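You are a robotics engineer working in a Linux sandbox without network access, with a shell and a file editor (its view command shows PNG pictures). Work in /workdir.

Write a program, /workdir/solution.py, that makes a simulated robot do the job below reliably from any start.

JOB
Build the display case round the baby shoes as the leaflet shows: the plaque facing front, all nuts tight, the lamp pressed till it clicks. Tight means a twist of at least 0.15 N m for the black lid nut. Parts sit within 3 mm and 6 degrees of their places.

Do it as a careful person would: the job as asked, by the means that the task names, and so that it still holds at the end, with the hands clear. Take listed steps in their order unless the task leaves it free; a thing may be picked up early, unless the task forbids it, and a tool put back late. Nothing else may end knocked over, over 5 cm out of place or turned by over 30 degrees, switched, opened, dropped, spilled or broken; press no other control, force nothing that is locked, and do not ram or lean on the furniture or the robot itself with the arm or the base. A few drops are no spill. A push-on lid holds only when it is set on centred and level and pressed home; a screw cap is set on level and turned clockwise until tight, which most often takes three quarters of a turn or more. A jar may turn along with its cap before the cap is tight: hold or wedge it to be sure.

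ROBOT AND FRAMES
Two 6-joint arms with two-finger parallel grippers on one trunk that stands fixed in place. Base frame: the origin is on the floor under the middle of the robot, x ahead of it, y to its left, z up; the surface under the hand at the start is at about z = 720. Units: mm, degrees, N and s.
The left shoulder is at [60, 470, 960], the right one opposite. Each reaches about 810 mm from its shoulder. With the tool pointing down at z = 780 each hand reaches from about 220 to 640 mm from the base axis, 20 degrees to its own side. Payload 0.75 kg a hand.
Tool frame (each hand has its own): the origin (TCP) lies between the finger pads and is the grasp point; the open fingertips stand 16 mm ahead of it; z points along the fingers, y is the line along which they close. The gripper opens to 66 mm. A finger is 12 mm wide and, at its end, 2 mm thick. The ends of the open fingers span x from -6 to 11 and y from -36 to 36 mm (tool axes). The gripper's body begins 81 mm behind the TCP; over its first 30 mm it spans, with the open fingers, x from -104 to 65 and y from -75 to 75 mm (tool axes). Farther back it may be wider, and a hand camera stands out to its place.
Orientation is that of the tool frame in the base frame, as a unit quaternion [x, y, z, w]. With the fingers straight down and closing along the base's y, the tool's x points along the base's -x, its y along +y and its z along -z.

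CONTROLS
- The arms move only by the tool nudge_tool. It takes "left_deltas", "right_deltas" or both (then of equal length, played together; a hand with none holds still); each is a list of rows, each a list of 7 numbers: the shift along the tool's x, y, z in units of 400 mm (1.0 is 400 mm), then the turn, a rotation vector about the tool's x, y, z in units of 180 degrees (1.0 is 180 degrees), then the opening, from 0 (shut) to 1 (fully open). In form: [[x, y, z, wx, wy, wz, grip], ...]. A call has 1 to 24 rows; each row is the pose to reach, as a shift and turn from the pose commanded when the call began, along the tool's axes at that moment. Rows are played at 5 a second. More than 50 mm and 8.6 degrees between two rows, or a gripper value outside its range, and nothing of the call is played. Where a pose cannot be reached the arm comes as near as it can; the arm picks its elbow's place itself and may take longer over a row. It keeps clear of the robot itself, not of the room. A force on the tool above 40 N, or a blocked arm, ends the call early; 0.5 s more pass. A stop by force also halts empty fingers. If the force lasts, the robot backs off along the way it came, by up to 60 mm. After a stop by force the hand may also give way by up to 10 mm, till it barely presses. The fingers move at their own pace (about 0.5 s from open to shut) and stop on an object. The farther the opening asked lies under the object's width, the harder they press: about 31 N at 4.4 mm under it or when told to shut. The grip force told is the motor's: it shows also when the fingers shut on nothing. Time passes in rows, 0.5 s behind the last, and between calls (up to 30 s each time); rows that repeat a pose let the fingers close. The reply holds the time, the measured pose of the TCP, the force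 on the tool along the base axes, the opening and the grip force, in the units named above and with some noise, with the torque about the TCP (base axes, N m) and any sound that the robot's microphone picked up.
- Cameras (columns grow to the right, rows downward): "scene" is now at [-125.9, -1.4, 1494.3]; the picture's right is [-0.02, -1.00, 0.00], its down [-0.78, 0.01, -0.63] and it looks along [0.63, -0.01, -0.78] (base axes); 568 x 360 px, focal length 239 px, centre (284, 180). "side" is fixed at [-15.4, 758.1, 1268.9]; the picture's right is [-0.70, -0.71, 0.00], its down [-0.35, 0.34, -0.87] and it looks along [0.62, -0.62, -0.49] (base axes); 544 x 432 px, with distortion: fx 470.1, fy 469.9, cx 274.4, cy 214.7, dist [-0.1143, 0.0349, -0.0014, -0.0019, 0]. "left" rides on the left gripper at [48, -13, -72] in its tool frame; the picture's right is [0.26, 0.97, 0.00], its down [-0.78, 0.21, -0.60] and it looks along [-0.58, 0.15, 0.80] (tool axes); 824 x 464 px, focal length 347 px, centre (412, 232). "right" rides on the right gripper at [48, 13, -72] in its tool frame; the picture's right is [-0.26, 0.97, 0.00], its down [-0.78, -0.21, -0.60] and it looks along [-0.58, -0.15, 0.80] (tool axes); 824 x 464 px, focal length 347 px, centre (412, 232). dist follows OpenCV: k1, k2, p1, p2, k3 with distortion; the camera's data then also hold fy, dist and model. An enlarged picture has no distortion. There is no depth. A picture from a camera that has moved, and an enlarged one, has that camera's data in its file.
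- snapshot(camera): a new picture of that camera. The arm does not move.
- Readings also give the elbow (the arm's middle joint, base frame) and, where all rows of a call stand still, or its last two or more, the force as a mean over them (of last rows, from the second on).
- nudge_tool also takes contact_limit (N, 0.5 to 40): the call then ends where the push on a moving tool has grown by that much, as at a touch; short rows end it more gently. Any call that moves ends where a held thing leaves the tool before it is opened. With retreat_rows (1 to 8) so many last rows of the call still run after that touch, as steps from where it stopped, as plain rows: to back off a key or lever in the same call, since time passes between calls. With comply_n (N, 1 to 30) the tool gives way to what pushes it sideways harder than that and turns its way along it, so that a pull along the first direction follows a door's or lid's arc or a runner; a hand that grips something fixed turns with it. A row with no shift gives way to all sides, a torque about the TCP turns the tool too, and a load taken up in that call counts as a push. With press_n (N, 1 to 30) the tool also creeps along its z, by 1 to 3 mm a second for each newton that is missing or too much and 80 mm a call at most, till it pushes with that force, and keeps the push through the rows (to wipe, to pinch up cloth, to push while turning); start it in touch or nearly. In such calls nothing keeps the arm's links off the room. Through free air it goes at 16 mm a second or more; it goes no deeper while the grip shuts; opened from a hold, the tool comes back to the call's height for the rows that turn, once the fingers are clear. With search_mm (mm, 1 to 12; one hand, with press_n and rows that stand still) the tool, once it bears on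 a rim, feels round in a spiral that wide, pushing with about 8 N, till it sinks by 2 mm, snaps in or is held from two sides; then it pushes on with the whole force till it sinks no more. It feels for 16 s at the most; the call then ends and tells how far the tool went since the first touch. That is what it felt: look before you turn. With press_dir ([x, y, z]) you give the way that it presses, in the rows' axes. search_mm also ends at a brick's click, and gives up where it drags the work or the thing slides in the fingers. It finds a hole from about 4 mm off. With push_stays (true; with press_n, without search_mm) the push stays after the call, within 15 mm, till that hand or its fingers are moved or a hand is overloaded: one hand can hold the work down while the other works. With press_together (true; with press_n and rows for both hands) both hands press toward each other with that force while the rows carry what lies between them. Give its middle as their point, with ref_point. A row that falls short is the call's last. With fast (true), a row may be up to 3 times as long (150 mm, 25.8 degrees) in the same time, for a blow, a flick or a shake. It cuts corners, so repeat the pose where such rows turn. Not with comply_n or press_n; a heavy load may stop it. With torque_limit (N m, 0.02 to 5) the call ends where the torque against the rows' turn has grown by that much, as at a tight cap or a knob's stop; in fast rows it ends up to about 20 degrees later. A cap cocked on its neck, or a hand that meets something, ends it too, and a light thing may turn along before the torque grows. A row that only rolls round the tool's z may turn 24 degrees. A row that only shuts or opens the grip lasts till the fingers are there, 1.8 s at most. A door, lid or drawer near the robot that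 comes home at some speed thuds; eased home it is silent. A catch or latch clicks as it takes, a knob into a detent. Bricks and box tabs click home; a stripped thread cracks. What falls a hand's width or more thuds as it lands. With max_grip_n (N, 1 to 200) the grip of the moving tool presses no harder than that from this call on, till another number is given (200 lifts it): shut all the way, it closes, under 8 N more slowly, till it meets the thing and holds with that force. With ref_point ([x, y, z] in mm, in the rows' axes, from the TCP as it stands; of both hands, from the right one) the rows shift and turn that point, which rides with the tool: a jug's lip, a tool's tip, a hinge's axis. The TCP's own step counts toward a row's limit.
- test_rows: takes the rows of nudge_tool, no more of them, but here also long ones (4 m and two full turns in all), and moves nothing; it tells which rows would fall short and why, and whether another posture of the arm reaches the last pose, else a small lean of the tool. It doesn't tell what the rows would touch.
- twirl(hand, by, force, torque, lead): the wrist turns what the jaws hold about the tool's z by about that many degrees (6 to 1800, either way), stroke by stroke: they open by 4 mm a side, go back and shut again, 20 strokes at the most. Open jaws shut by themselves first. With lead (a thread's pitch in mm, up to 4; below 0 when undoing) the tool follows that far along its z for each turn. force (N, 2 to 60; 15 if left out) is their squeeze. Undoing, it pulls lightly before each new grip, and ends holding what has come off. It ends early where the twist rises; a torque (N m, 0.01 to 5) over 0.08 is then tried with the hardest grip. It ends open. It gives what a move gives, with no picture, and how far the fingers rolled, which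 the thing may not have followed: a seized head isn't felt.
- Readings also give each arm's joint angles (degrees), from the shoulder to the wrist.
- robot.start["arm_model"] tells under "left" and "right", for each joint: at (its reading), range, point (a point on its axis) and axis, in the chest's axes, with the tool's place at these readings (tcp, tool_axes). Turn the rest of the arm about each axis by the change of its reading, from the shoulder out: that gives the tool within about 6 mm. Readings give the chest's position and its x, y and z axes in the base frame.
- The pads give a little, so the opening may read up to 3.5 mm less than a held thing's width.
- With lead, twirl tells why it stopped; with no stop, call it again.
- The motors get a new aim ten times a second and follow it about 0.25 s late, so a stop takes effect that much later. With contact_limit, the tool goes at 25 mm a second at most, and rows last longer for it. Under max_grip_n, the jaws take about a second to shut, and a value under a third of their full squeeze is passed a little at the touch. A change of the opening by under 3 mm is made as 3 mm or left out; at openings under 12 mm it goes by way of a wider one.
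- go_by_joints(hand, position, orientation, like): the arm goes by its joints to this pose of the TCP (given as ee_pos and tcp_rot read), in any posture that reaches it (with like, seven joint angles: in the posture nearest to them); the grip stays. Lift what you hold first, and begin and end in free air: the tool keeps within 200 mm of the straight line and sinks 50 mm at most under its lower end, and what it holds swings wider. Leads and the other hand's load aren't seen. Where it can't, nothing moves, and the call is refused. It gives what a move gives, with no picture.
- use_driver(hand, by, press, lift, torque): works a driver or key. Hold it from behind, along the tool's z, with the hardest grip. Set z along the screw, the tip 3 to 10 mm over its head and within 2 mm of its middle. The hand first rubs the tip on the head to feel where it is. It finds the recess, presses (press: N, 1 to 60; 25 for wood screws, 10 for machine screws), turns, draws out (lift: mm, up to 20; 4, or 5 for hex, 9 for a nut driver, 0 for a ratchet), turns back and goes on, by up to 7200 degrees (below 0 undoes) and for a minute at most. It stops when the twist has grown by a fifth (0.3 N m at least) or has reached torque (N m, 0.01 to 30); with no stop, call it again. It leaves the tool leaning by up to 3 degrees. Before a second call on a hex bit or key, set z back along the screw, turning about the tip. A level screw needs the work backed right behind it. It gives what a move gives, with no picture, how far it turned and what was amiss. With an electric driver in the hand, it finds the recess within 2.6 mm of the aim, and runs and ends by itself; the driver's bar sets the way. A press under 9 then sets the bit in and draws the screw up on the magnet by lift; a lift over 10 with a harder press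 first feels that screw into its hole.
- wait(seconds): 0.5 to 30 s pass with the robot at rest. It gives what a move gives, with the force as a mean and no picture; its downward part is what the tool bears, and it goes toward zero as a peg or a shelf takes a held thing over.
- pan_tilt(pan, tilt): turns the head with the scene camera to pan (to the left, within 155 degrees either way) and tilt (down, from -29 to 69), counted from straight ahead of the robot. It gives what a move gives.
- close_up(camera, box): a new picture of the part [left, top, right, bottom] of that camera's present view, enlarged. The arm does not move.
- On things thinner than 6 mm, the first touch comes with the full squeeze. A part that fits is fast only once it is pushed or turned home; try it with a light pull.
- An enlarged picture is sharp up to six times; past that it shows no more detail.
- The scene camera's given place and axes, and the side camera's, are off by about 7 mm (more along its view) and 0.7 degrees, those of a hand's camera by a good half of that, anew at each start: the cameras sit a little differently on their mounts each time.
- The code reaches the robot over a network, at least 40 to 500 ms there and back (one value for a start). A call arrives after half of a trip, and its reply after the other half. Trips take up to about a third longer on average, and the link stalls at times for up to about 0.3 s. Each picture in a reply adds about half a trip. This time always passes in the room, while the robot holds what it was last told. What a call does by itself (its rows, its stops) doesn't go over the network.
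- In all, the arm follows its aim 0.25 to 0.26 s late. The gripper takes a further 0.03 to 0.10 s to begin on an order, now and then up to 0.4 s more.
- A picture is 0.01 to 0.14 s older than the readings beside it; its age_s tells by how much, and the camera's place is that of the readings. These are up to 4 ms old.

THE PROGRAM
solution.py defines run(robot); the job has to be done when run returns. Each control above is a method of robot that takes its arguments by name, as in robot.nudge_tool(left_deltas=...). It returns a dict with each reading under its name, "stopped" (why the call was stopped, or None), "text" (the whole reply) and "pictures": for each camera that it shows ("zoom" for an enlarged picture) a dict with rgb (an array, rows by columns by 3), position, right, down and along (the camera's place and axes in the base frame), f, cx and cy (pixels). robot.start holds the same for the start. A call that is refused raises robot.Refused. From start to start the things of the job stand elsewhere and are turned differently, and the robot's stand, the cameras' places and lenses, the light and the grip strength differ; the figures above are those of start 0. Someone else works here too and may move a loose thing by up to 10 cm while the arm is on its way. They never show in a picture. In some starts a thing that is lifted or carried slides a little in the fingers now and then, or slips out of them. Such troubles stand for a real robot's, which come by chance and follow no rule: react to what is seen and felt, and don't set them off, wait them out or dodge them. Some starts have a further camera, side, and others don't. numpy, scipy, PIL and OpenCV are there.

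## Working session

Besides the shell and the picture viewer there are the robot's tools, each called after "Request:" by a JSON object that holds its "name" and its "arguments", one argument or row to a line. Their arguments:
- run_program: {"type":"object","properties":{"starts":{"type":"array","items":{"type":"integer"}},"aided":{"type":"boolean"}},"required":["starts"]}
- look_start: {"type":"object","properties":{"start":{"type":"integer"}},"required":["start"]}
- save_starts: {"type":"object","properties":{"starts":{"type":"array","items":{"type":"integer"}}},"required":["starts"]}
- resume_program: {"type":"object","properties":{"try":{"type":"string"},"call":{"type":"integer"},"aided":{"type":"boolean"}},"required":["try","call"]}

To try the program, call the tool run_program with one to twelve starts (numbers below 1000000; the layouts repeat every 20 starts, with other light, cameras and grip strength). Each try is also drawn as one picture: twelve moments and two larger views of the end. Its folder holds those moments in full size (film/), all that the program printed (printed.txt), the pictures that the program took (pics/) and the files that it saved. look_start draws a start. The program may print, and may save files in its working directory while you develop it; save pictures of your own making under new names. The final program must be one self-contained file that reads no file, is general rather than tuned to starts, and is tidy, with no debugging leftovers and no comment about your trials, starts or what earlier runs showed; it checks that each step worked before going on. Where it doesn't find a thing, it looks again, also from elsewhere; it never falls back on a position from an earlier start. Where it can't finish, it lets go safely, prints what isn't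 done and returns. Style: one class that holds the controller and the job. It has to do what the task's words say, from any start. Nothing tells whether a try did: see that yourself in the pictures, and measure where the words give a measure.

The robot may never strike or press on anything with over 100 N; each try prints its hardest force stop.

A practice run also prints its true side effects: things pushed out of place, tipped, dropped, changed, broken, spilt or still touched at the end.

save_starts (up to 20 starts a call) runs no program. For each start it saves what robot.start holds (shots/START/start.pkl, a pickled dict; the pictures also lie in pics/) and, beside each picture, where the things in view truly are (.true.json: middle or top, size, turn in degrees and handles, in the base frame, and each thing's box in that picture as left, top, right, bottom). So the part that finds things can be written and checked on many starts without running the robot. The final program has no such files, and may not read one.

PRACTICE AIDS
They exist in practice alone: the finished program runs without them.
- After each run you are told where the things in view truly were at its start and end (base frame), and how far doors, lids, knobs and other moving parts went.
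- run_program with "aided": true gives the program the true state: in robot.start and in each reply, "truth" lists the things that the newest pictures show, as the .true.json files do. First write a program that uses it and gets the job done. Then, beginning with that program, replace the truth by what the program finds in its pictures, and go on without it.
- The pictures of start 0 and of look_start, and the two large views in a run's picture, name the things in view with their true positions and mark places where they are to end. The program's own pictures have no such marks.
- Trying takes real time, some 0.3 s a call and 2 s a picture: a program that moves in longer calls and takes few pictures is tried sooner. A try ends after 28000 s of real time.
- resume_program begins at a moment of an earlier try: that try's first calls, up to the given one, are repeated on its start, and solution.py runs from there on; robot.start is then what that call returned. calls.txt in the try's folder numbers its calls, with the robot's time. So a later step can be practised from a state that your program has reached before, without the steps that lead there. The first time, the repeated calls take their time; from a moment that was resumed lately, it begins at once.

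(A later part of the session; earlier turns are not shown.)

```bash
cd /workdir && cat src/i_skills.py
```

```text
    # ------------------------------------------------------------ taking things

    def calibrate(self, arm):
        """Measures the arm against the base, and the camera against the fingers."""
        fingers = node(arm.tool, shift(), kind=kind('fingers', finger_edges(OPEN), [NOTHING], 360, good=0.7))
        toward = unit(np.r_[where(self.base)[:2, 3] - arm.shoulder[:2], 0])
        heading, seen, views = np.arctan2(toward[1], toward[0]) / DEG, 0, []
        self.make_way(arm)
        for back, height, yaw, tilt, arm.opening in ((170, 190, 0, 0, OPEN), (90, 150, 50, -5, 40), (20, 170, 150, -25, 24),
                                                     (110, 150, -55, 10, OPEN)):
            turn = spin(Z, heading + yaw * arm.side) @ spin(Y, -tilt) @ DOWN
            self.travel(arm, frame(where(self.base)[:3, 3] - back * toward + height * Z) @ turn)
            views.append((self.snapshot(arm.camera), finger_edges(arm.gap)))
            seen += self.see_case(views[-1][0])
        views.sort(key=lambda entry: -self.sight(entry[0], fingers, entry[1]).match)
        if sum(self.observe(view, fingers, model=model) for view, model in views) == 0 or seen < 2:
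            raise RuntimeError(f'the {arm.name} hand does not see its fingers and the base')

    def settle(self, arm, goal):
        for _ in range(3):
            if np.linalg.norm(self.miss(arm, goal)[:3]) > 2:
                self.follow(arm, [goal])

    def reach_for(self, arm, thing, grasp, opening, distances):
        """Brings the open fingers round a thing, looking at it from these distances on the way; tells whether it was there.

        A clear pane may not show edge on, so that is left to the fingers to tell.
        """
        def goal(distance):
            return self.within_reach(arm, self.leaned(arm, where(thing) @ grasp) @ shift(z=-distance))

        arm.opening, self.intent = OPEN if thing.parent is None else opening, (arm, goal(0))
        self.travel(arm, goal(distances[0]))
        for distance in distances[1:] + (7,):
            if not self.look(arm, thing)[0] and thing.parent is None and not (thing.kind.pane and thing.kind.clear):
                return False
            arm.opening = opening
            self.move(arm, goal(distance), pace=16)
        self.move(arm, goal(0), pace=8)
        self.settle(arm, goal(0))
        if np.linalg.norm(self.miss(arm, goal(0))[:3]) > 4.5:
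            raise RuntimeError(f'the fingers do not get round the {thing.kind.name}')
        return True

    def squeeze(self, arm, sort, grasp):
        """Shuts the fingers; tells whether such a thing is between them."""
        self.set_opening(arm, 0)
        return least_gap(sort) < arm.gap < span(sort, grasp) * 1.45 + 3

    def attach(self, arm, thing, grasp):
        """Takes a thing to be held by the shut fingers, which have drawn it to their middle."""
        off = step_between(shift(), frame(-PAD) @ inverse(where(arm.tool)) @ where(thing) @ grasp @ frame(PAD))
        slopes = self.slopes(arm.tool, thing)[0]
        lengthwise = np.abs(grasp[0, :3]) * np.sqrt(slopes @ self.doubt @ slopes) * thing.kind.pane
        self.note('  closed off', off, 'gap', arm.gap, 'force', arm.reply[arm.name + '_grip_force'], lengthwise)
        thing.parent, thing.pose, arm.held = arm.grip, frame(-PAD) @ inverse(grasp), thing
        arm.grip.pose = nudged(frame(PAD), off * [1, 0, 1, 0, 1, 0])
        self.admit(thing, np.zeros(6))
        self.admit(arm.grip, [*np.maximum([1.0, 0.4, 1.0], lengthwise), 1 + 30 * abs(grasp[2, 1]), 2.0, 1.0 if thing.kind.period else 0.1])

    def pick(self, plan):
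        """Takes a thing and lifts it; at a flat one the fingertips go down until they touch the floor."""
        arm, thing, sort = plan.arm, plan.thing, plan.thing.kind
        above, deeper = sort.height - plan.grasp[2, 3] + 28, 2.5 * (span(sort, plan.grasp) != sort.width)
        grasp = frame(-deeper * where(thing)[2, :3]) @ plan.grasp
        self.make_way(arm)
        if not (self.reach_for(arm, thing, grasp, plan.opening, (above + 45, above)) and self.squeeze(arm, sort, grasp)):
            self.give_up_on(thing)
            raise RuntimeError(f'the {sort.name} is not where it was')
        if thing.home is None:
            thing.home = where(thing)
        self.attach(arm, thing, plan.grasp)
        self.move(arm, self.within_reach(arm, shift(z=35) @ where(arm.tool)), pace=10)
        self.look(arm, thing)

    def withdraw(self, arm, distance):
        """Opens the fingers where they press on something, and draws them back."""
        if arm.opening < arm.gap - 1.5:
            self.set_opening(arm, arm.gap + 10)
        self.move(arm, self.within_reach(arm, where(arm.tool) @ shift(z=-distance)), pace=16, learn=False)

    def pass_on(self, giver, passing):
        taker, thing = passing.arm, giver.held
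        self.travel(giver, passing.meeting @ self.in_hand(giver))
        self.study(giver, thing)
        self.reach_for(taker, thing, passing.grasp, opening_for(thing.kind, passing.grasp), (60, 35))
        if not self.squeeze(taker, thing.kind, passing.grasp):
            raise RuntimeError(f'the {taker.name} hand missed the {thing.kind.name}')
        self.attach(taker, thing, passing.grasp)
        giver.held = None
        self.set_opening(giver, giver.gap + 20)
        self.withdraw(giver, 60)
        self.make_way(taker)
        self.look(taker, thing)

    # ------------------------------------------------------------ putting things in

    def in_hand(self, arm):
        """The tool's pose in the frame of the thing that it holds."""
        return inverse(arm.grip.pose @ arm.held.pose)

    def carrying(self, arm, pose):
        """The tool's pose when the thing that it holds has this pose in the base's frame."""
        return where(self.base) @ pose @ self.in_hand(arm)

    def on_base(self, thing):
        return inverse(where(self.base)) @ where(thing)

    def offset(self, thing, seat):
        """The step from a seat to where the thing's middle is, in the base's axes."""
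        middle = frame(seat[:3, 3] + thing.kind.height / 2 * Z)
        return step_between(middle, self.on_base(thing) @ inverse(seat) @ middle)

    def guided(self, spot, seat):
        """The seat, moved as far as the parts that form its opening lie off their own."""
        if not spot.guides:
            return seat
        level = seat[2, 3] + spot.depth
        meant = np.array([np.r_[guide.seats[0, :2, 3], level] for guide in spot.guides])
        found = np.array([apply(self.on_base(guide.thing), Z * (level - guide.seats[0, 2, 3])) for guide in spot.guides])
        turn = np.cross(unit(meant[0] - meant[-1]), unit(found[0] - found[-1]))[2]
        return shift(*(found - meant).mean(0)[:2]) @ seat @ frame(turn=Z * turn)

    def touched(self, arm):
        """Allows for what may have given way at a touch."""
        self.loosen(self.base, [0.3, 0.3, 0, 0, 0, 0.15])
        self.loosen(arm.grip, [0.15, 0, 0.15, 0.1, 1.8 if arm.held.kind.pane else 0.6, 0.1])
        for guide in self.other(arm).watched[1:]:
            self.loosen(guide, [0.1, 0.1, 0.1, 0.15, 0.15, 0.6])

    def watch(self, arm, guides):
        """Turns the other hand's camera on the face of the held pane, which its own hand sees only edge on."""
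        other, pane = self.other(arm), arm.held
        half = pane.kind.solids[..., 0].max()
        points = apply(where(pane), list(itertools.product((-half, half), (0,), (-84, -54, -24, 16))))
        stand = self.vantage([other], points, [side * where(pane)[:3, 1] + Z / 2 for side in (1, -1)], arm)
        self.note('  watch', stand and (apply(inverse(where(pane)) @ stand.pose, other.camera.pose[:3, 3]), stand.pose[:3, 3]))
        if stand is not None:
            other.opening = OPEN
            self.travel(other, stand.pose)
            self.look(other, pane)
            other.watched = [pane] + guides

    def feel_in(self, arm, up, down, feet, spread, pivot=(0, 0, 0)):
        """Lowers the held thing from the pose up to the pose down until its feet go in; tells whether they did.

        Each try is made where the opening most likely lies, given where the feet have met its rim so far. spread is the
        doubt about the opening, as a shift along the thing's x and y and a turn about the pivot.
        """
        thing, feet = arm.held, np.array(feet, float)
        about = up @ frame(pivot)
        draws = np.random.default_rng(0).normal(size=(300, 3)) * spread * np.repeat([1, 2], 150)[:, None]
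        guesses = [about @ shift(x, y) @ spin(Z, yaw) @ inverse(about) for x, y, yaw in np.vstack([np.zeros(3), draws])]
        openings = np.array([apply(guess @ down, feet)[:, :2] for guess in guesses])
        near = np.exp(-np.linalg.norm(openings[:, None] - openings, axis=3).max(2) ** 2 / thing.kind.play ** 2 / 2)
        odds, sunk = np.ones(len(guesses)), apply(down, feet)[:, 2].mean() + 2.6
        for attempt in range(12):
            aside = guesses[(near @ odds).argmax() if attempt else 0]
            self.follow(arm, [self.carrying(arm, shift(z=2.5) @ aside @ up)], learn=attempt == 0)
            self.follow(arm, [self.carrying(arm, aside @ up)])
            self.follow(arm, self.line(self.carrying(arm, aside @ up), self.carrying(arm, aside @ down), 3), learn=False)
            self.touched(arm)
            if thing.kind.pane or attempt % 4 == 3:
                self.study(arm, thing)
            landed = apply(self.on_base(thing), feet)
            self.note('  hop', attempt, 'aim', (apply(aside @ down, feet) - apply(down, feet))[0, :2], 'landed', (landed - apply(down, feet)).ravel(), 'F', arm.reply[arm.name + '_force'], 'grip', step_between(frame(PAD), arm.grip.pose))
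            if landed[:, 2].mean() < sunk:
                return True
            odds *= 1 - 0.85 * np.exp(-(np.linalg.norm(openings - landed[:, :2], axis=2).max(1) / thing.kind.play) ** 4)
        return False

    def feel_in_level(self, arm, seat, mouth):
        feet = arm.held.kind.feet
        yaw = 0.5 / np.abs(feet).max() / DEG if len(feet) > 1 else 0
        return self.feel_in(arm, shift(z=mouth + 2) @ seat, shift(z=mouth - 4.5) @ seat, feet, [0.5, 0.5, yaw])

    def feel_in_by_ends(self, arm, seat, mouth):
        """Puts one corner of a pane into its groove, holds it in there and lowers the other."""
        half = arm.held.kind.solids[..., 0].max()

        def leaning(end, along, height, rise):
            return seat @ shift(end * half + end * along, 0, mouth + height) @ spin(Y, end * rise / (2 * half) / DEG) @ shift(-end * half)

        end = min((1, -1), key=lambda end: self.strain(arm, self.carrying(arm, leaning(end, 0, 4, 10))))
        first, second = (end * half, 0, 0), (-end * half, 0, 0)
        return (self.feel_in(arm, leaning(end, -1.0, 2, 10), leaning(end, -1.0, -5, 10), [first], [0.3, 0.6, 0])
                and self.feel_in(arm, leaning(end, 1.0, -6, 8.5), leaning(end, 1.0, -6, 0), [second], [0, 0, 0.35 / half / DEG], first))

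    def lower(self, arm, seat, height, floor):
        """Lowers the held thing in steps to this height over its seat, or onto the floor; tells whether it came along."""
        thing, now = arm.held, self.offset(arm.held, seat)[2]
        for goal in np.linspace(now, height, int(np.ceil(max(now - height, 1) / 14)) + 1)[1:]:
            for push in (0, 5):
                self.move(arm, self.carrying(arm, shift(z=goal - push) @ seat), pace=6, learn=False)
                self.touched(arm)
                if thing.kind.pane or push:
                    self.study(arm, thing)
                self.note('  lower', goal - push, self.offset(thing, seat), 'F', arm.reply[arm.name + '_force'])
                if self.offset(thing, seat)[2] < max(goal + 3.5, floor + 2.5):
                    break
            else:
                return False
        return True

    def draw_up(self, arm, seat, height):
        """Lifts the held thing straight up, as out of an opening, if it is well below this height over its seat."""
        rise = height - self.offset(arm.held, seat)[2]
        if rise > 6:
            self.move(arm, self.within_reach(arm, shift(z=rise) @ where(arm.tool)), pace=8, learn=False)

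    def measure(self, arm, spot):
        """Looks at the held thing and its place."""
        self.study(arm, *[guide.thing for guide in spot.guides], arm.held)
        if spot.mouths and not self.base.seen:
            raise RuntimeError('the base is not where it was')

    def hover(self, arm, spot, seat, height):
        """Holds the thing this high over its seat and measures it there."""
        self.draw_up(arm, seat, height - 4)
        self.move(arm, self.within_reach(arm, self.carrying(arm, shift(z=height) @ seat)), pace=8)
        self.measure(arm, spot)

    def feed(self, arm, spot, seat):
        """Brings the held thing from above its seat down through each opening."""
        thing, by_ends = arm.held, len(spot.guides) == 2
        if by_ends:
            self.watch(arm, [guide.thing for guide in spot.guides])
        self.hover(arm, spot, seat, spot.depth + (16 if by_ends else 10))
        if not spot.mouths and not self.lower(arm, seat, -2.5, 4):
            raise RuntimeError(f'something is in the way of the {thing.kind.name}')
        for mouth, height in zip(spot.mouths, [mouth + 5 for mouth in spot.mouths[1:]] + [spot.rest - 2.5]):
            for attempt in range(4):
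                if attempt or by_ends or mouth < spot.depth:
                    self.hover(arm, spot, seat, mouth + 8)
                feel_in = self.feel_in_by_ends if by_ends else self.feel_in_level
                if feel_in(arm, self.guided(spot, seat), mouth) and self.lower(arm, seat, height, spot.rest):
                    break
                if not by_ends and abs(self.offset(thing, seat)[2] - mouth) < 4:
                    mouth = self.offset(thing, seat)[2]
            else:
                raise RuntimeError(f'the {thing.kind.name} does not go in')
        self.note('seated', self.offset(thing, seat))

    def insert(self, arm, spot, seat):
        """Brings the held thing into its seat, or else leaves it held clear above."""
        self.intent = arm, self.carrying(arm, seat)
        self.travel(arm, self.carrying(arm, shift(z=spot.depth + 30) @ seat))
        self.measure(arm, spot)
        try:
            self.feed(arm, spot, seat)
        except RuntimeError:
            if arm.held is not None:
                self.draw_up(arm, seat, spot.depth + 18)
            raise

    def release(self, arm):
        """Takes the push off the held thing, lets it go, draws back and looks where it stays."""
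        self.send(arm, [self.aim_for(arm, arm.joints, np.zeros(6))] * 2)
        thing, depth, arm.held = arm.held, arm.held.kind.height - self.in_hand(arm)[2, 3], None
        thing.parent, thing.pose = self.base, self.on_base(thing)
        self.admit(thing, [1, 1, 1, 1, 1, 1.5])
        self.withdraw(arm, depth + 36)
        self.set_opening(arm, max(arm.opening, 40))
        self.loosen(self.base, [0.5, 0.5, 0, 0, 0, 0.3])
        return self.study(arm, thing)[0]

    def sits(self, thing, spot):
        """Whether a thing lies in its place; a pane that is in line with its grooves cannot be off along them."""
        off = min((self.offset(thing, seat) for seat in spot.seats), key=lambda off: abs(off[5]))
        self.note('released', off)
        aside = abs(off[:2] @ spot.seats[0, :2, 1]) if spot.kind.pane else np.hypot(*off[:2])
        return aside < 3.5 and off[2] < spot.rest + 3 and np.hypot(*off[3:5]) < 6 and (abs(off[5]) < 6 or not spot.kind.period)

    def level(self, thing, seat):
        """Takes a released thing to lie flat at the height of this seat."""
        thing.pose = shift(*thing.pose[:2, 3], seat[2, 3]) @ spin(Z, yaw_of(thing.pose))
        self.admit(thing, [1, 1, 0.3, 0.2, 0.2, 1])

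    def leave_loose(self, thing):
        thing.parent, thing.pose = None, where(thing)
        self.admit(thing, [1.5, 1.5, 0.7, 0.7, 0.7, 2])

    def set_aside(self, arm):
        """Puts the held thing back in its stand, or else on the nearest free spot."""
        thing, sort, obstacles = arm.held, arm.held.kind, self.obstacles(arm.held)
        poses = sorted(self.free_spots(thing), key=lambda pose: np.linalg.norm(pose[:3, 3] - where(thing)[:3, 3]))
        spots = [self.resting_place(sort, thing.home, sort.stand_solids[..., 2].max())] if len(sort.stand_solids) else []
        spots += [self.resting_place(sort, pose @ spin(Z, turn)) for pose in poses for turn in (0, 180)]
        options = ((spot, seat) for spot in spots for seat in spot.seats for tool in [self.carrying(arm, seat)]
                   if self.strain(arm, np.array([tool, shift(z=30) @ tool])).max() < 2
                   and self.crowding(arm, [tool], arm.gap + 9, obstacles) < np.inf)
        for spot, seat in itertools.islice(options, 3):
            try:
                self.insert(arm, spot, seat)
                break
            except RuntimeError:
                if arm.held is None:
                    raise
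        else:
            self.lower(arm, self.on_base(thing), -200, -200)
        self.release(arm)
        self.leave_loose(thing)

    # ------------------------------------------------------------ the job

    def loose_things(self, *sorts):
        """The things of these kinds that are not built in yet, after a look for those that are lost."""
        def loose():
            return [thing for thing in self.things if thing.parent is None and any(thing.kind is sort for sort in sorts)]

        if not loose() or not all(thing.sought for thing in self.lost):
            self.search()
        return loose()

    def carry(self, plan):
        """Takes a thing to the plan's place and lets it go there."""
        arm, thing = plan.arm, plan.thing
        self.pick(plan)
        if plan.passing is not None:
            self.pass_on(arm, plan.passing)
            arm = plan.passing.arm
        self.insert(arm, plan.spot, plan.seat)
        if not self.release(arm) and not self.still_there(thing):
            self.lose(thing)
            raise RuntimeError(f'the {thing.kind.name} is gone from where it was put')

    def park_thing(self, plan):
        self.carry(plan)
        self.level(plan.thing, plan.seat)
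        self.leave_loose(plan.thing)

    def clear_site(self):
        """Moves the small parts that the case would wall in."""
        for thing in self.loose_things(NUT, LAMP):
            if self.walled_in(thing) and (plan := self.escape_plan(thing)):
                self.note('ESCAPE', plan.arm.name, plan.cost, plan.seat[:3, 3])
                self.park_thing(plan)

    def fill(self, spot):
        """Brings a part to its place, by way of a resting place or the other hand where it has to."""
        for _ in range(4):
            things = self.loose_things(spot.kind)
            plan = self.plan(things, spot)
            if plan is None:
                for thing in things:
                    self.give_up_on(thing)
                break
            if plan.spot is not spot:
                self.park_thing(plan)
                continue
            self.carry(plan)
            if not self.sits(plan.thing, spot):
                self.leave_loose(plan.thing)
                raise RuntimeError(f'the {spot.kind.name} does not sit in its place')
            if spot.kind is LID:
                self.level(plan.thing, plan.seat)
            spot.thing = plan.thing
            return
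        raise RuntimeError(f'no {spot.kind.name} is found within reach')

    def tighten(self, spot):
        """Screws a nut down in long strokes until it resists, and then in short ones until the twist stays high."""
        nut, plan = spot.thing, self.turning_plan(spot)
        if plan is None:
            raise RuntimeError('no hand can turn the nut')
        arm, grasps, opening = plan.arm, plan.grasps, NUT.width + 12
        self.note('TURN', arm.name, 'tilt', -np.degrees(np.arcsin(np.hypot(*grasps[0][:2, 2]))), 'rows', len(grasps) - 1)
        self.make_way(arm)
        stroke, resists, twists = None, False, []
        while spot.turned < 3000:
            nut.pose = shift(z=spot.rest) @ spot.seats[0]
            self.admit(nut, [0.3, 0.3, 0.7, 0.2, 0.2, 0])
            if stroke is None:
                self.reach_for(arm, nut, grasps[0], opening, (45, 25))
            else:
                self.follow(arm, list(where(nut) @ stroke[-2::-1]))
                self.look(arm, nut)
                self.settle(arm, where(nut) @ grasps[0])
            if not self.squeeze(arm, NUT, grasps[0]):
                raise RuntimeError('the fingers missed the nut')
            stroke, before = grasps[:4] if resists else grasps, where(arm.tool)
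            reply = self.follow(arm, list(where(nut) @ stroke[1:]), learn=False, torque_limit=1.0 if resists else 0.2)
            angle, twist = max((30 - yaw_of(where(arm.tool) @ inverse(before))) % 360 - 30, 1), reply[arm.name + '_torque'][2]
            self.note('  stroke', angle, spot.turned, 'z', self.offset(nut, spot.seats[0]), 'gap', arm.gap, arm.reply[arm.name + '_force'], arm.reply[arm.name + '_torque'], reply['stopped'])
            spot.turned, spot.rest = spot.turned + max(angle, 30), max(spot.rest - angle / 360, 0)
            twists = twists + [twist] if resists else []
            resists = 'torque' in (reply['stopped'] or '') or twist > (0.13 if resists else 0.19)
            tight = resists and len(twists) >= (2 if spot.rest < 0.7 else 8) and np.mean(twists[-2:]) > (0.18 if len(twists) < 8 else 0.13)
            self.loosen(self.base, [0.2, 0.2, 0, 0, 0, 0.15])
            self.set_opening(arm, opening)
            if tight or reply['stopped']:
                stroke = None
                self.withdraw(arm, 40)
                self.loosen(self.base, [1.5, 1.5, 0, 0, 0, 0.7])
                self.study(arm, nut)
            if tight:
                return
        raise RuntimeError('the nut does not get tight')

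    def press(self, spot):
        """Presses the lamp with the shut fingertips, harder each time, until its click has been heard."""
        lamp = spot.thing
        touches = np.array([shift(z=LAMP.height) @ spin(Z, turn) @ spin(Y, -tilt) @ DOWN @ shift(-PAD[0], 0, -16)
                            for turn in range(0, 360, 15) for tilt in range(-45, 1, 5)])
        poses = frame(where(lamp)[:3, 3]) @ touches
        costs = np.array([np.maximum(self.strain(arm, poses), self.strain(arm, shift(z=25) @ poses)) for arm in self.arms])
        side, index = np.unravel_index(np.argmin(costs + 8 * (1 + touches[:, 2, 2])), costs.shape)
        arm = self.arms[side]

        def touch(height):
            return frame(where(lamp)[:3, 3] + height * Z) @ touches[index]

        self.make_way(arm)
        arm.opening, self.intent = 0, (arm, touch(0))
        self.travel(arm, touch(25))
        self.study(arm, lamp)
        self.move(arm, touch(4), touch(0), pace=5)
        for push in (8, 14, 20, 26, 32):
            self.send(arm, [self.aim_for(arm, self.joints_for(arm, touch(-2)), np.eye(6)[1], push)] * 3)
            self.note('  press', push, self.miss(arm, touch(0)), arm.reply[arm.name + '_force'], 'clicks', self.clicks)
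            if self.clicks and push >= 20:
                break
        self.move(arm, touch(35), pace=6, learn=False)
        if not self.clicks:
            raise RuntimeError('the lamp does not click')

    def free_hands(self):
        """Draws the empty hands back, and sets down what a hand holds."""
        for arm in self.arms:
            if arm.held is None and not arm.parked:
                self.withdraw(arm, 45)
        for arm in self.arms:
            if arm.held is not None:
                self.make_way(arm)
                self.regain_base()
                self.set_aside(arm)

    def persist(self, work, *arguments, tries=8):
        """Does a piece of work; after a setback it begins again, and shuns the pose that it was making for."""
        for attempt in range(tries):
            try:
                self.intent = None
                if attempt:
                    self.free_hands()
                    if not self.regain_base():
                        raise RuntimeError('the base is not in sight')
                return work(*arguments)
            except (RuntimeError, self.robot.Refused) as error:
                setback = error
                print(f'Setback: {setback}.')
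                self.note('SETBACK', setback)
                self.loosen(self.base, [2, 2, 0, 0, 0, 1])
                if self.intent is not None:
                    self.intent[0].shunned.append(self.intent[1])
        raise RuntimeError(setback)

    def complete(self, spot):
        """Fills a place and fastens its part; a part that has come off since an earlier attempt is fetched anew."""
        if spot.thing is not None and not self.still_there(spot.thing):
            self.lose(spot.thing)
            spot.thing = None
        if spot.thing is None:
            self.clicks, spot.turned, spot.rest = 0, 0.0, spot.proud
            self.fill(spot)
        if spot.kind is NUT:
            self.tighten(spot)
        if spot.kind is LAMP:
            self.press(spot)
        spot.done = True

    def stand_clear(self):
        self.free_hands()
        for arm in self.arms:
            self.park(arm)

    def build(self):
        spots = [spot for step in self.steps for spot in step]
        try:
            self.survey()
            for arm in self.arms:
                self.persist(self.calibrate, arm, tries=2)
            self.persist(self.clear_site)
            for spot in spots:
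                self.persist(self.complete, spot)
        except (RuntimeError, self.robot.Refused) as error:
            print(f'Giving up: {error}.')
        try:
            self.persist(self.stand_clear, tries=3)
        except RuntimeError:
            print('The hands could not be drawn clear.')
        undone = [spot.kind.name for spot in spots if not spot.done]
        print('Not done: ' + ', '.join(undone) + '.' if undone else 'The display case is built.')
```

```bash
cd /workdir && cat src/a_geom.py src/c_arm.py src/e_parts.py
```

```text
"""Builds the display case round the baby shoes.

Every part, arm joint and camera is a node of one tree of frames. A Kalman filter corrects these frames
whenever a thing's edge model is fitted to a picture, and the last millimetres are found by touch.
"""
import functools
import itertools
from types import SimpleNamespace as Record

import cv2
import numpy as np
from scipy.spatial import ConvexHull
from scipy.spatial.transform import Rotation

X, Y, Z = np.eye(3)
DEG = np.pi / 180


# ---------------------------------------------------------------- frames

def frame(position=(0, 0, 0), turn=None):
    """A 4x4 pose from a position and a rotation matrix or rotation vector."""
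    pose = np.eye(4)
    pose[:3, 3] = position
    if turn is not None:
        turn = np.asarray(turn, float)
        pose[:3, :3] = turn if turn.ndim == 2 else cv2.Rodrigues(turn)[0]
    return pose


def shift(x=0.0, y=0.0, z=0.0):
    return frame((x, y, z))


def spin(axis, degrees):
    return frame(turn=np.asarray(axis) * degrees * DEG)


def inverse(pose):
    back = pose[:3, :3].T
    return frame(-back @ pose[:3, 3], back)


def apply(pose, points):
    return np.asarray(points, float) @ pose[:3, :3].T + pose[:3, 3]


def nudged(pose, step):
    """The pose shifted by step[:3] (mm) and turned by step[3:] (degrees) in its own axes."""
    return pose @ frame(step[:3], np.asarray(step[3:]) * DEG)


def step_between(a, b):
    """The step with which nudged() leads from pose a to pose b."""
    change = inverse(a) @ b
    return np.r_[change[:3, 3], Rotation.from_matrix(change[:3, :3]).as_rotvec() / DEG]


def carried_over(pose):
    """The matrix that turns a small step of this pose into the same motion of the frame it is given in."""
    (x, y, z), turn = pose[:3, 3] * DEG, pose[:3, :3]
    rates = np.zeros((6, 6))
    rates[:3, :3] = rates[3:, 3:] = turn
    rates[:3, 3:] = np.array([[0, -z, y], [z, 0, -x], [-y, x, 0]]) @ turn
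    return rates


def unit(vector):
    vector = np.asarray(vector, float)
    return vector / np.maximum(np.linalg.norm(vector, axis=-1, keepdims=True), 1e-9)


def yaw_of(pose):
    return np.arctan2(pose[1, 0] - pose[0, 1], pose[0, 0] + pose[1, 1]) / DEG


def node(parent, pose, **more):
    """A frame in the tree: pose is given in the parent's frame, and a joint may turn the frame on from there."""
    return Record(parent=parent, pose=pose, turn=np.eye(4), slot=None, **more)


def where(item):
    return np.eye(4) if item is None else where(item.parent) @ item.pose @ item.turn


def chain(item):
    """The nodes from the root to this one, each with its pose before its joint."""
    if item is None:
        return []
    above = chain(item.parent)
    return above + [(item, above[-1][1] @ item.parent.turn @ item.pose if above else item.pose)]


# ---------------------------------------------------------------- solids

NOTHING = np.zeros((0, 8, 3))


def wedge(foot, head):
    """The eight corners of a solid between two level rectangles, each given as (x, x, y, y, z)."""
    return np.array([[[x, y, level[4]] for level in (foot, head) for y in level[2:4] for x in level[:2]]], float)


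def block(size, x=0.0, y=0.0, low=0.0):
    """A box that stands on the height low."""
    plan = (x - size[0] / 2, x + size[0] / 2, y - size[1] / 2, y + size[1] / 2)
    return wedge(plan + (low,), plan + (low + size[2],))


def face_normals(solids):
    faces = np.array([[0, 2, 6, 4], [0, 1, 5, 4], [0, 1, 3, 2], [1, 3, 7, 5], [2, 3, 7, 6], [4, 5, 7, 6]])
    corners = solids[:, faces]
    return unit(np.cross(corners[:, :, 2] - corners[:, :, 0], corners[:, :, 3] - corners[:, :, 1]))


def clearance(some, others, most=15.0):
    """The least gap between two sets of solids (below 0 where they overlap), or most if it is wider."""
    apart = np.maximum(some.min(1)[:, None] - others.max(1), others.min(1) - some.max(1)[:, None]).max(2)
    first, second = np.nonzero(apart < most)
    if len(first) == 0:
        return most
    a, b = face_normals(some)[first], face_normals(others)[second]
    skew = unit(np.cross(a[:, :, None], b[:, None, :3]).reshape(len(a), -1, 3))
    axes = np.concatenate([a, b, skew], 1).transpose(0, 2, 1)
    along_a, along_b = some[first] @ axes, others[second] @ axes
    gaps = np.maximum(along_a.min(1) - along_b.max(1), along_b.min(1) - along_a.max(1))
    return min(most, np.where(np.linalg.norm(axes, axis=1) > 0.5, gaps, -np.inf).max(1).min())


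def hidden(points, solids):
    """Which points the solids hide from an eye at the origin."""
    if len(solids) == 0 or len(points) == 0:
        return np.zeros(len(points), bool)
    normals = face_normals(solids)
    extents = solids @ normals.transpose(0, 2, 1)
    along = (points - 0.8 * unit(points)) @ normals.reshape(-1, 3).T
    along = np.where(np.abs(along) < 1e-9, 1e-9, along).reshape(len(points), -1, 6)
    first, second = extents.min(1) / along, extents.max(1) / along
    enter, leave = np.minimum(first, second).max(2), np.maximum(first, second).min(2)
    return np.any((enter < leave) & (enter < 1) & (enter > 0), 1)


# ---------------------------------------------------------------- arm and gripper

UPPER_ARM, FOREARM, WRIST_TO_TCP, REACH = np.array([60.0, 0.0, 300.0]), 300.0, 199.7, 594.0
LINKS = [shift(), shift(), frame(UPPER_ARM), shift(z=200), shift(z=FOREARM - 200), shift(z=70), shift(z=WRIST_TO_TCP - 70)]
JOINT_AXES = [Z, Y, Y, Z, Y, Z]
JOINT_RANGES = np.array([[-170, 170], [-100, 67], [25, 155], [-165, 165], [12, 121], [-168, 168]])
# How far each joint's seat, and last the tool's, may lie from its drawing (mm and degrees).
SEAT_ERRORS = np.array([[12, 12, 6, 0.4, 0.4, 2.5], [1, 1, 1, 0.2, 1.2, 0.2], [0.6, 0.6, 1, 0.2, 1.2, 0.2],
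                        [0.7, 0.7, 0.7, 0.2, 0.3, 3.0], [0.7, 0.7, 0.7, 0.2, 2.5, 0.2], [0.7, 0.7, 0.5, 0.2, 0.2, 3.5],
                        [0.6, 0.6, 0.6, 0.3, 0.3, 0.3]])
# What is left of the tool's error beyond these, and changes from one posture to the next.
POSTURE_ERROR = np.array([0.7, 0.7, 0.7, 0.2, 0.2, 0.2])
# How far friction lets each joint trail its aim (degrees).
FRICTION_BAND = np.array([0.24, 0.65, 0.42, 0.13, 0.08, 0.24])
# How firmly each joint's motor holds its aim (N m a degree).
STIFFNESS = np.array([1.2, 4.1, 3.9, 1.0, 2.4, 0.25])
DOWN, OPEN, STROKE_ROWS = spin(Y, 180), 66.0, 20
PAD = np.array([3.5, 0.0, 11.0])
HAND_BODY = np.vstack([wedge((-33, 33, -76, 76, -112), (-33, 33, -76, 76, -80)),
                       wedge((-106, 0, -26, 26, -172), (-106, 0, -26, 26, -100)),
                       wedge((-35, 35, -32, 32, -235), (-35, 35, -32, 32, -112))])


def forward(shoulder, joints):
    """The tool's pose, as the arm reads it, at these joint angles (degrees)."""
    pose = frame(shoulder)
    for link, axis, angle in zip(LINKS, JOINT_AXES, joints):
        pose = pose @ link @ spin(axis, angle)
    return pose @ LINKS[6]


def wrist_of(pose):
    return pose[..., :3, 3] - pose[..., :3, 2] * WRIST_TO_TCP


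def backward(shoulder, pose):
    """The joint angles, elbow up, for one tool pose or many; beyond reach the arm is stretched towards it."""
    x, y, z = (wrist_of(pose) - shoulder).T
    upper, crank = np.linalg.norm(UPPER_ARM), np.arctan2(UPPER_ARM[0], UPPER_ARM[2])
    bend = np.arccos(np.clip((x * x + y * y + z * z - upper ** 2 - FOREARM ** 2) / (2 * upper * FOREARM), -1, 1))
    heading = np.arctan2(y, x)
    lean = np.arctan2(np.hypot(x, y), z) - np.arctan2(FOREARM * np.sin(bend), upper + FOREARM * np.cos(bend))
    forearm = Rotation.from_euler('ZY', np.array([heading, lean + bend]).T).as_matrix()
    rest = np.swapaxes(forearm, -1, -2) @ pose[..., :3, :3]
    return np.array([heading, lean - crank, bend + crank, np.arctan2(rest[..., 1, 2], rest[..., 0, 2]),
                     np.arccos(np.clip(rest[..., 2, 2], -1, 1)), np.arctan2(rest[..., 2, 1], -rest[..., 2, 0])]).T / DEG


def sag(joints):
    """How far the arm's weight bends each joint (degrees)."""
    upper, fore, twist, wrist = np.array([joints[1] + 11.3, joints[1] + joints[2], joints[3], joints[4]]) * DEG
    hand = np.sin(fore) * np.cos(wrist) + np.cos(fore) * np.sin(wrist) * np.cos(twist)
    beyond_elbow = np.sin(fore) + 0.3 * hand
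    return np.array([0, 0.65 * (np.sin(upper) + beyond_elbow), 0.63 * beyond_elbow, 0, 0.23 * hand, 0])


def hand_solids(gap, side):
    """The gripper at this opening, in the tool's frame; side is where its camera sits along y."""
    inner, middle = gap / 2, 13 * side
    finger = np.vstack([wedge((-21.5, 21.5, inner + 3, inner + 25, -40), (-2.5, 10, inner, inner + 2, 16.3)),
                        wedge((-24, 24, inner + 4, inner + 25, -80), (-29, 29, inner + 3, inner + 25.5, -40))])
    camera = wedge((33, 69, middle - 13, middle + 13, -98), (43, 69, middle - 13, middle + 13, -67))
    return np.vstack([finger, finger * [1, -1, 1], camera, HAND_BODY])


def finger_edges(gap):
    """The fingers' outline as the hand's camera sees it."""
    rows = []
    for side in (1, -1):
        corners = np.array([[7.5, 0.04, 16.1], [-1.04, -0.11, 16.1], [9.1, 0.32, 16.1], [20.43, 24.84, -40], [-20.88, 5.37, -40]])
        near, far, outer, outer_root, far_root = (corners + [0, gap / 2, 0]) * [1, side, 1]
        for start, end, first, last, facing in ((outer, outer_root, 0.03, 0.7, side), (far, far_root, 0.03, 0.9, -side),
                                                (near, far, 0.1, 0.9, -side)):
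            rows.append(edges([start + (end - start) * first], [start + (end - start) * last], facing * Y, facing * Y, DARK, ALWAYS, DARK))
    return np.vstack(rows)


# ---------------------------------------------------------------- the kit

TABLE, MAT_HEIGHT, BASE_HEIGHT, MAT_SIZE = 720.0, 10.0, 22.0, np.array([291.0, 829.5])
RODS = [(70, -105), (70, 105), (-70, -105), (-70, 105)]
ROD_TOP, POST_TOP, LID_THICKNESS, RING_TOP = 92.0, 76.5, 5.0, 17.0
ROOF = POST_TOP + LID_THICKNESS
MIRROR = np.array([1, -1, 1])


def kind(name, model, solids, period, grain=2.5, **more):
    """A kind of thing. Its frame lies in the middle of its foot, and it looks the same after a turn by period.

    It is searched for by its mark and known by its portrait, which includes the stand that it is delivered in;
    raised is its foot's height over the mat there, and faint the least contrast of its edges.
    A fit has to match better than sure to find it, and better than good to follow it.
    holds are the points where the pads may take it, turns and tilts the hand's directions, width what the pads then span.
    feet are the points that have to find an opening, within play.
    One that tumbles is small enough to stand anywhere, and after a fall it may be tipped by the angles topples.
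    """
    solids = np.vstack(solids)
    usual = dict(portrait=model, mark=model, stand_solids=NOTHING, raised=0.0, faint=4.0, good=0.45, sure=0.58, clear=False,
                 pane=False, tumbles=False, topples=(), turns=(0, 180), tilts=range(-55, 56, 5), grasps=None,
                 feet=[(0, 0, 0)], play=0.7)
    return Record(name=name, model=model, solids=solids, period=period, grain=grain, height=solids[..., 2].max(initial=0),
                  **{**usual, **more})


def base_kind():
    """The base's frame lies in the middle of its top. Its hollows are kept by their middles, since parts come to cover them."""
    side = np.array([[0, -45.0], [17.1, -33.6], [24.1, -16.2], [27.05, 10.9], [20.1, 75.6], [15.6, 86.2], [0, 96.7]])
    sole = np.vstack([side, side[-2:0:-1] * [-1, 1]])
    hollows = {(x, 26): rim(sole + [x, 0], 0, DARK) for x in (32, -32)}
    hollows[28, -71], hollows[-36, -71] = rim(rectangle(25.6, 25.6, 28, -71), 0), rim(rectangle(5.2, 41.2, -36, -71), 0, BRIGHT)
    body = [prism(rectangle(170, 240), -BASE_HEIGHT, 0, REDDISH)[:8]]
    for x, y in RODS:
        hollows[x, y] = np.vstack([rim(rectangle(21.2, 21.2, x, y), 0), prism(circle(2.7, x, y), 5, 76)[48:]])
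        body.append(prism(circle(3, x, y), 79, 90)[48:])
    solids = [block((170, 240, BASE_HEIGHT), low=-BASE_HEIGHT)] + [block((3.5, 3.5, ROD_TOP), x, y) for x, y in RODS]
    return kind('base', np.vstack(body + list(hollows.values())), solids, 360, 6.0, raised=BASE_HEIGHT, body=body, hollows=hollows)


def shoe_kind():
    skin = np.array([[-64, 0, 10], [-62, 11, 12], [-51, 18.5, 13], [-23, 19.3, 9], [25.7, 23.8, 11], [41, 22.1, 12],
                     [53.5, 17.2, 13], [62.3, 8.8, 16], [65.1, 0, 16.5], [-63.1, 0, 45.5], [-59.7, 8.2, 45.2], [-50, 15, 39.4],
                     [-24.7, 15.8, 37.4], [-8.5, 14.3, 40.7], [39, 18.5, 23.6], [54.3, 10.8, 23.6]])
    collar = np.array([[-14.8, 0, 44.6], [-11.9, 10.1, 43.3], [-23.1, 12.8, 37.8], [-36.1, 13.2, 35.4], [-49.1, 11.2, 40.5],
                       [-56.9, 6, 44.4], [-59.5, 0, 45]])
    badge = np.array([[-15.5, 19.1, 12.9], [9, 21.6, 13.6], [14.3, 20.7, 25.6], [16.8, 15.1, 33.1], [-7, 14.7, 41.2],
                      [-14.1, 19.7, 20.5], [-15.5, 19.1, 12.9]])
    outward = unit([0, 1, 0.3])
    model = [rounded(np.vstack([skin, skin[skin[:, 1] > 0] * MIRROR]), BRIGHT),
             border(np.vstack([collar, (collar * MIRROR)[-2::-1]]), Z, DARK),
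             border(badge[::-1], outward, DARK), border(badge * MIRROR, outward * MIRROR, DARK)]
    solids = [block((128, 45, 23)), wedge((-64, 40, -21, 21, 23), (-63, -5, -14, 14, 45))]
    return kind('shoe', np.vstack(model), solids, 360, 4.0, holds=[(x, 0, 14) for x in (0, -15, 15, -30, 30, -42, 42)], width=43.0, good=0.35,
                feet=[(60, 0, 0), (-60, 0, 0)], play=1.5)


def post_kind():
    quarter = np.array([(10, 2.75), (10, 10), (2.75, 10), (2.75, 5.8), (-2.75, 5.8)])
    outline = np.vstack([quarter @ np.linalg.matrix_power([[0, 1], [-1, 0]], k) for k in range(4)])
    model = [prism(outline, 0, 81, weight=2.5)[:20], rim(circle(3.6, sides=12), 81, BRIGHT, 2.5), prism(rectangle(20, 20), 0, 81)[4:]]
    for out in (X, Y, -X, -Y):
        for across in (2.75, -2.75):
            ends = 10 * out + across * np.cross(Z, out) + np.outer([0, 81], Z)
            model.append(border(ends[::int(np.sign(across))], out, DARK))
    return kind('post', np.vstack(model), [block((20, 20, 81))], 90, 2.0, holds=[(0, 0, 55), (0, 0, 70)],
                turns=range(0, 360, 45), tilts=range(-55, 91, 5), width=20.0, topples=(90, 68))


def pane_kind(name, length, tone=None):
    """A clear pane is searched for by its rack, the other one by its tone. Seen edge on, a pane shows its profile."""
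    blocks, outline = [(x, y) for y in (-6, 6) for x in (-45, 45)], rectangle(length, 4)
    if tone is None:
        rack = np.vstack([prism(rectangle(13, 8, x, y), 0, 17, YELLOWISH)[:4] for x, y in blocks])
        model, profile = (prism(outline, 0, 75, ANY, shows, crease=ANY) for shows in (TINTED, ALWAYS))
        looks = dict(grain=3.0, portrait=np.vstack([profile, rack]), mark=rack, faint=2.0, good=0.3, clear=True)
    else:
        model = profile = prism(outline, 0, 75, crease=ANY)
        looks = dict(grain=5.0, **dict.fromkeys(('mark', 'portrait'), prism(outline, 0, 75, tone, crease=ANY)))
    holds = [(x, 0, z) for z in (57, 66) for x in (0, -15, 15, -30, 30, -45, 45, -60, 60) if abs(x) < length / 2 - 15]
    return kind(name, model, [block((length, 4, 75))], 180, pane=True, profile=profile, holds=holds, width=4.0,
                stand_solids=np.vstack([block((13, 8, 17), x, y) for x, y in blocks]), **looks)


def lid_kind():
    ring = [prism(circle(23.9, sides=32), LID_THICKNESS, RING_TOP, BRIGHT, weight=2.0)[:32],
            rim(circle(19.4, sides=32), RING_TOP, BRIGHT, 2.0)]
    plate = [prism(rectangle(170, 240), 0, LID_THICKNESS, ANY, ALWAYS, crease=ANY)[:8]]
    holes = [patch(circle(4.2, x, y, 12), z, ANY) for x, y in RODS for z in (0, LID_THICKNESS)]
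    return kind('lid', np.vstack(ring + plate + holes), [block((170, 240, LID_THICKNESS)), block((40, 40, RING_TOP))], 180, 2.0,
                faint=2.0, clear=True, good=0.3, raised=12.0, stand_solids=block((130, 150, 12), low=-12), mark=np.vstack(ring),
                holds=[(0, 0, 12.5)], turns=range(0, 360, 15), width=47.8, tilts=range(-35, 36, 5),
                feet=[(x, y, 0) for x, y in RODS], play=1.1)


def nut_kind():
    """Seen from straight above, the nut's top may shine as bright as the mat."""
    body, bore = prism(circle(10.87), 0, 11, DARK), circle(3.2, sides=12)
    model, portrait = [prism(circle(10.87), 0, 11)[:24], body[24:], rim(bore, 11, BRIGHT, 2.5)], np.vstack([body, rim(bore, 11, BRIGHT)])
    return kind('nut', np.vstack(model), [block((19, 19, 11))], 0, portrait=portrait, mark=portrait, faint=2.5, good=0.43, sure=0.78,
                holds=[(0, 0, 7.5)], turns=range(0, 360, 15), width=21.5, tumbles=True, topples=(90,))


BASE, SHOE, POST, LID, NUT = base_kind(), shoe_kind(), post_kind(), lid_kind(), nut_kind()
MAT = kind('mat', patch(rectangle(*MAT_SIZE), 0, -YELLOWISH), [block((*MAT_SIZE, MAT_HEIGHT), low=-MAT_HEIGHT)], 180, good=0.3)
SHORT_PANE, LONG_PANE, PANEL = pane_kind('short pane', 127), pane_kind('long pane', 197), pane_kind('green panel', 197, GREENISH)
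IN_STAND = np.vstack([prism(rectangle(40, 4), 8, 32, YELLOWISH), prism(rectangle(54, 24), 0, 8, YELLOWISH)[:8]])
PLAQUE = kind('plaque', prism(rectangle(40, 4), 0, 32, YELLOWISH), [block((40, 4, 32))], 360, 2.0, portrait=IN_STAND, mark=IN_STAND,
              stand_solids=block((54, 24, 8)), holds=[(x, 0, 21) for x in (0, -10, 10)], width=4.0, topples=(90,))
CUBE = kind('cube', prism(rectangle(23.7, 23.7), 0, 23.9, REDDISH), [block((24, 24, 24))], 90, holds=[(0, 0, 17)],
            turns=range(0, 360, 90), width=24.0, tumbles=True)
LAMP = kind('lamp', np.vstack([prism(circle(19.2), 0, 21, BRIGHT), patch(circle(6, sides=12), 23.3, DARK, 2.0)]),
            [block((34, 34, 23.3))], 0, 3.0, holds=[(0, 0, 17)], turns=np.arange(0, 360, 7.5), width=38.2, good=0.4, sure=0.72,
            tumbles=True, topples=(90,))
KIT = [(SHOE, 2), (PANEL, 1), (LID, 1), (POST, 4), (LONG_PANE, 1), (SHORT_PANE, 2), (PLAQUE, 1), (LAMP, 1), (NUT, 4), (CUBE, 1)]
TABLE_TOP = block((2000, 3000, 30), 1190, low=TABLE - 30)
TRUNK = np.vstack([block((336, 1200, 333), low=500)] + [block((150, 150, 500), 60, y, 500) for y in (470, -470)])
CASE = block((170, 240, ROOF))
LEAFLET = wedge((171, 366, -240, 400, -8), (296, 366, -240, 400, 262))


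def place(sort, x, y, z, yaw, *mouths, proud=0.0):
    """Where a part belongs in the base's frame; at the heights mouths over that seat it has to find an opening.

    It stands proud of the seat until it is screwed or pressed home; rest is what is left of that.
    """
    seats = np.array([shift(x, y, z) @ spin(Z, yaw + turn) for turn in range(0, 360, sort.period or 15)])
    return Record(kind=sort, seats=seats, mouths=mouths, depth=max(mouths, default=0), proud=proud, rest=proud, turned=0.0,
                  guides=[], thing=None, done=False)


def leaflet_steps():
    """The places to be filled, step by step; a place's guides are those whose parts form its opening."""
    posts = [place(POST, x, y, -5.2, 0, ROD_TOP + 3.2, 4.3) for x, y in RODS]
    panes = [place(sort, x, y, 0, yaw, POST_TOP) for sort, x, y, yaw in
             ((PANEL, 70, 0, 90), (SHORT_PANE, 0, 105, 0), (SHORT_PANE, 0, -105, 0), (LONG_PANE, -70, 0, 90))]
    for pane in panes:
        pane.guides = sorted(posts, key=lambda post: np.linalg.norm(post.seats[0, :2, 3] - pane.seats[0, :2, 3]))[:2]
    lid, nuts = place(LID, 0, 0, POST_TOP, 0, ROD_TOP - POST_TOP), [place(NUT, x, y, ROOF, 0, ROD_TOP - ROOF, proud=4) for x, y in RODS]
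    lamp = place(LAMP, 0, 0, ROOF, 0, RING_TOP - LID_THICKNESS, proud=3)
    lamp.guides = [lid]
    return [[place(SHOE, x, 26, -3, -90, 4) for x in (32, -32)],
            [place(PLAQUE, -36, -71, -8, -90, 8), place(CUBE, 28, -71, -8, 0, 8)],
            posts, panes, [lid], nuts, [lamp]]


def lowest(sort, pose):
    """The height of the lowest point of a thing at this pose."""
    return apply(pose, np.vstack([*sort.solids, sort.model[:, :3]]))[:, 2].min()


def grasp_at(hold, turn, tilt):
    """The tool's pose with the pads on this point; a tilted hand holds a little higher, to keep its tips off the floor."""
    rise = 5.3 * np.cos(tilt * DEG) + 6.5 * np.sin(abs(tilt) * DEG) - 5.3
    return frame(np.asarray(hold) + rise * Z) @ spin(Z, turn) @ spin(Y, -tilt) @ DOWN @ frame(-PAD)


def spare_grasps(sort):
    """Grasps for what lies awkwardly: a hemmed-in shoe with the hand leaned aside, and the fallen plaque by its edges."""
    if sort is SHOE:
        return [grasp_at((x, 0, 15), turn, tilt) @ frame(PAD) @ spin(X, lean) @ frame(-PAD)
                for x in (0, -25, 25) for turn in sort.turns for tilt in range(-40, 41, 10) for lean in (-13, -7, 7, 13)]
    return [spin(X, 90 * side) @ grasp_at((0, 20 * side, 4.8), turn, tilt)
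            for side in (1, -1) for turn in (90, 270) for tilt in sort.tilts if sort is PLAQUE]


def grasps_of(sort):
    """The tool poses, in the thing's frame, at which the hand may take it, and what speaks against each."""
    if sort.grasps is None:
        choices, spare = list(itertools.product(np.array(sort.holds, float), sort.turns, sort.tilts)), spare_grasps(sort)
        costs = [np.sum((hold - sort.holds[0]) ** 2) / 1400 + (sort is POST and turn % 90 > 0 or sort.pane and hold[2] > 60)
                 for hold, turn, _ in choices]
        sort.grasps = np.array([grasp_at(*choice) for choice in choices] + spare), np.array(costs + [4.0] * len(spare))
    return sort.grasps


def span(sort, grasp):
    """What the pads span at a grasp."""
    return 40.0 if sort is PLAQUE and abs(grasp[0, 1]) > 0.5 else sort.width


def opening_for(sort, grasp):
    return min(span(sort, grasp) + 20, OPEN)


def awkwardness(poses):
    """What speaks against a tilted hand, the more so if its camera is underneath."""
    tilt, dip = np.arccos(np.clip(-poses[..., 2, 2], -1, 1)) / DEG, np.arcsin(np.clip(-poses[..., 2, 0], 0, 1)) / DEG
    return (tilt / 40) ** 2 + dip / 80


def least_gap(sort):
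    """The least opening that the fingers read with such a thing between them."""
    return max(sort.width * 0.75 - 3.5, 0.8)
```

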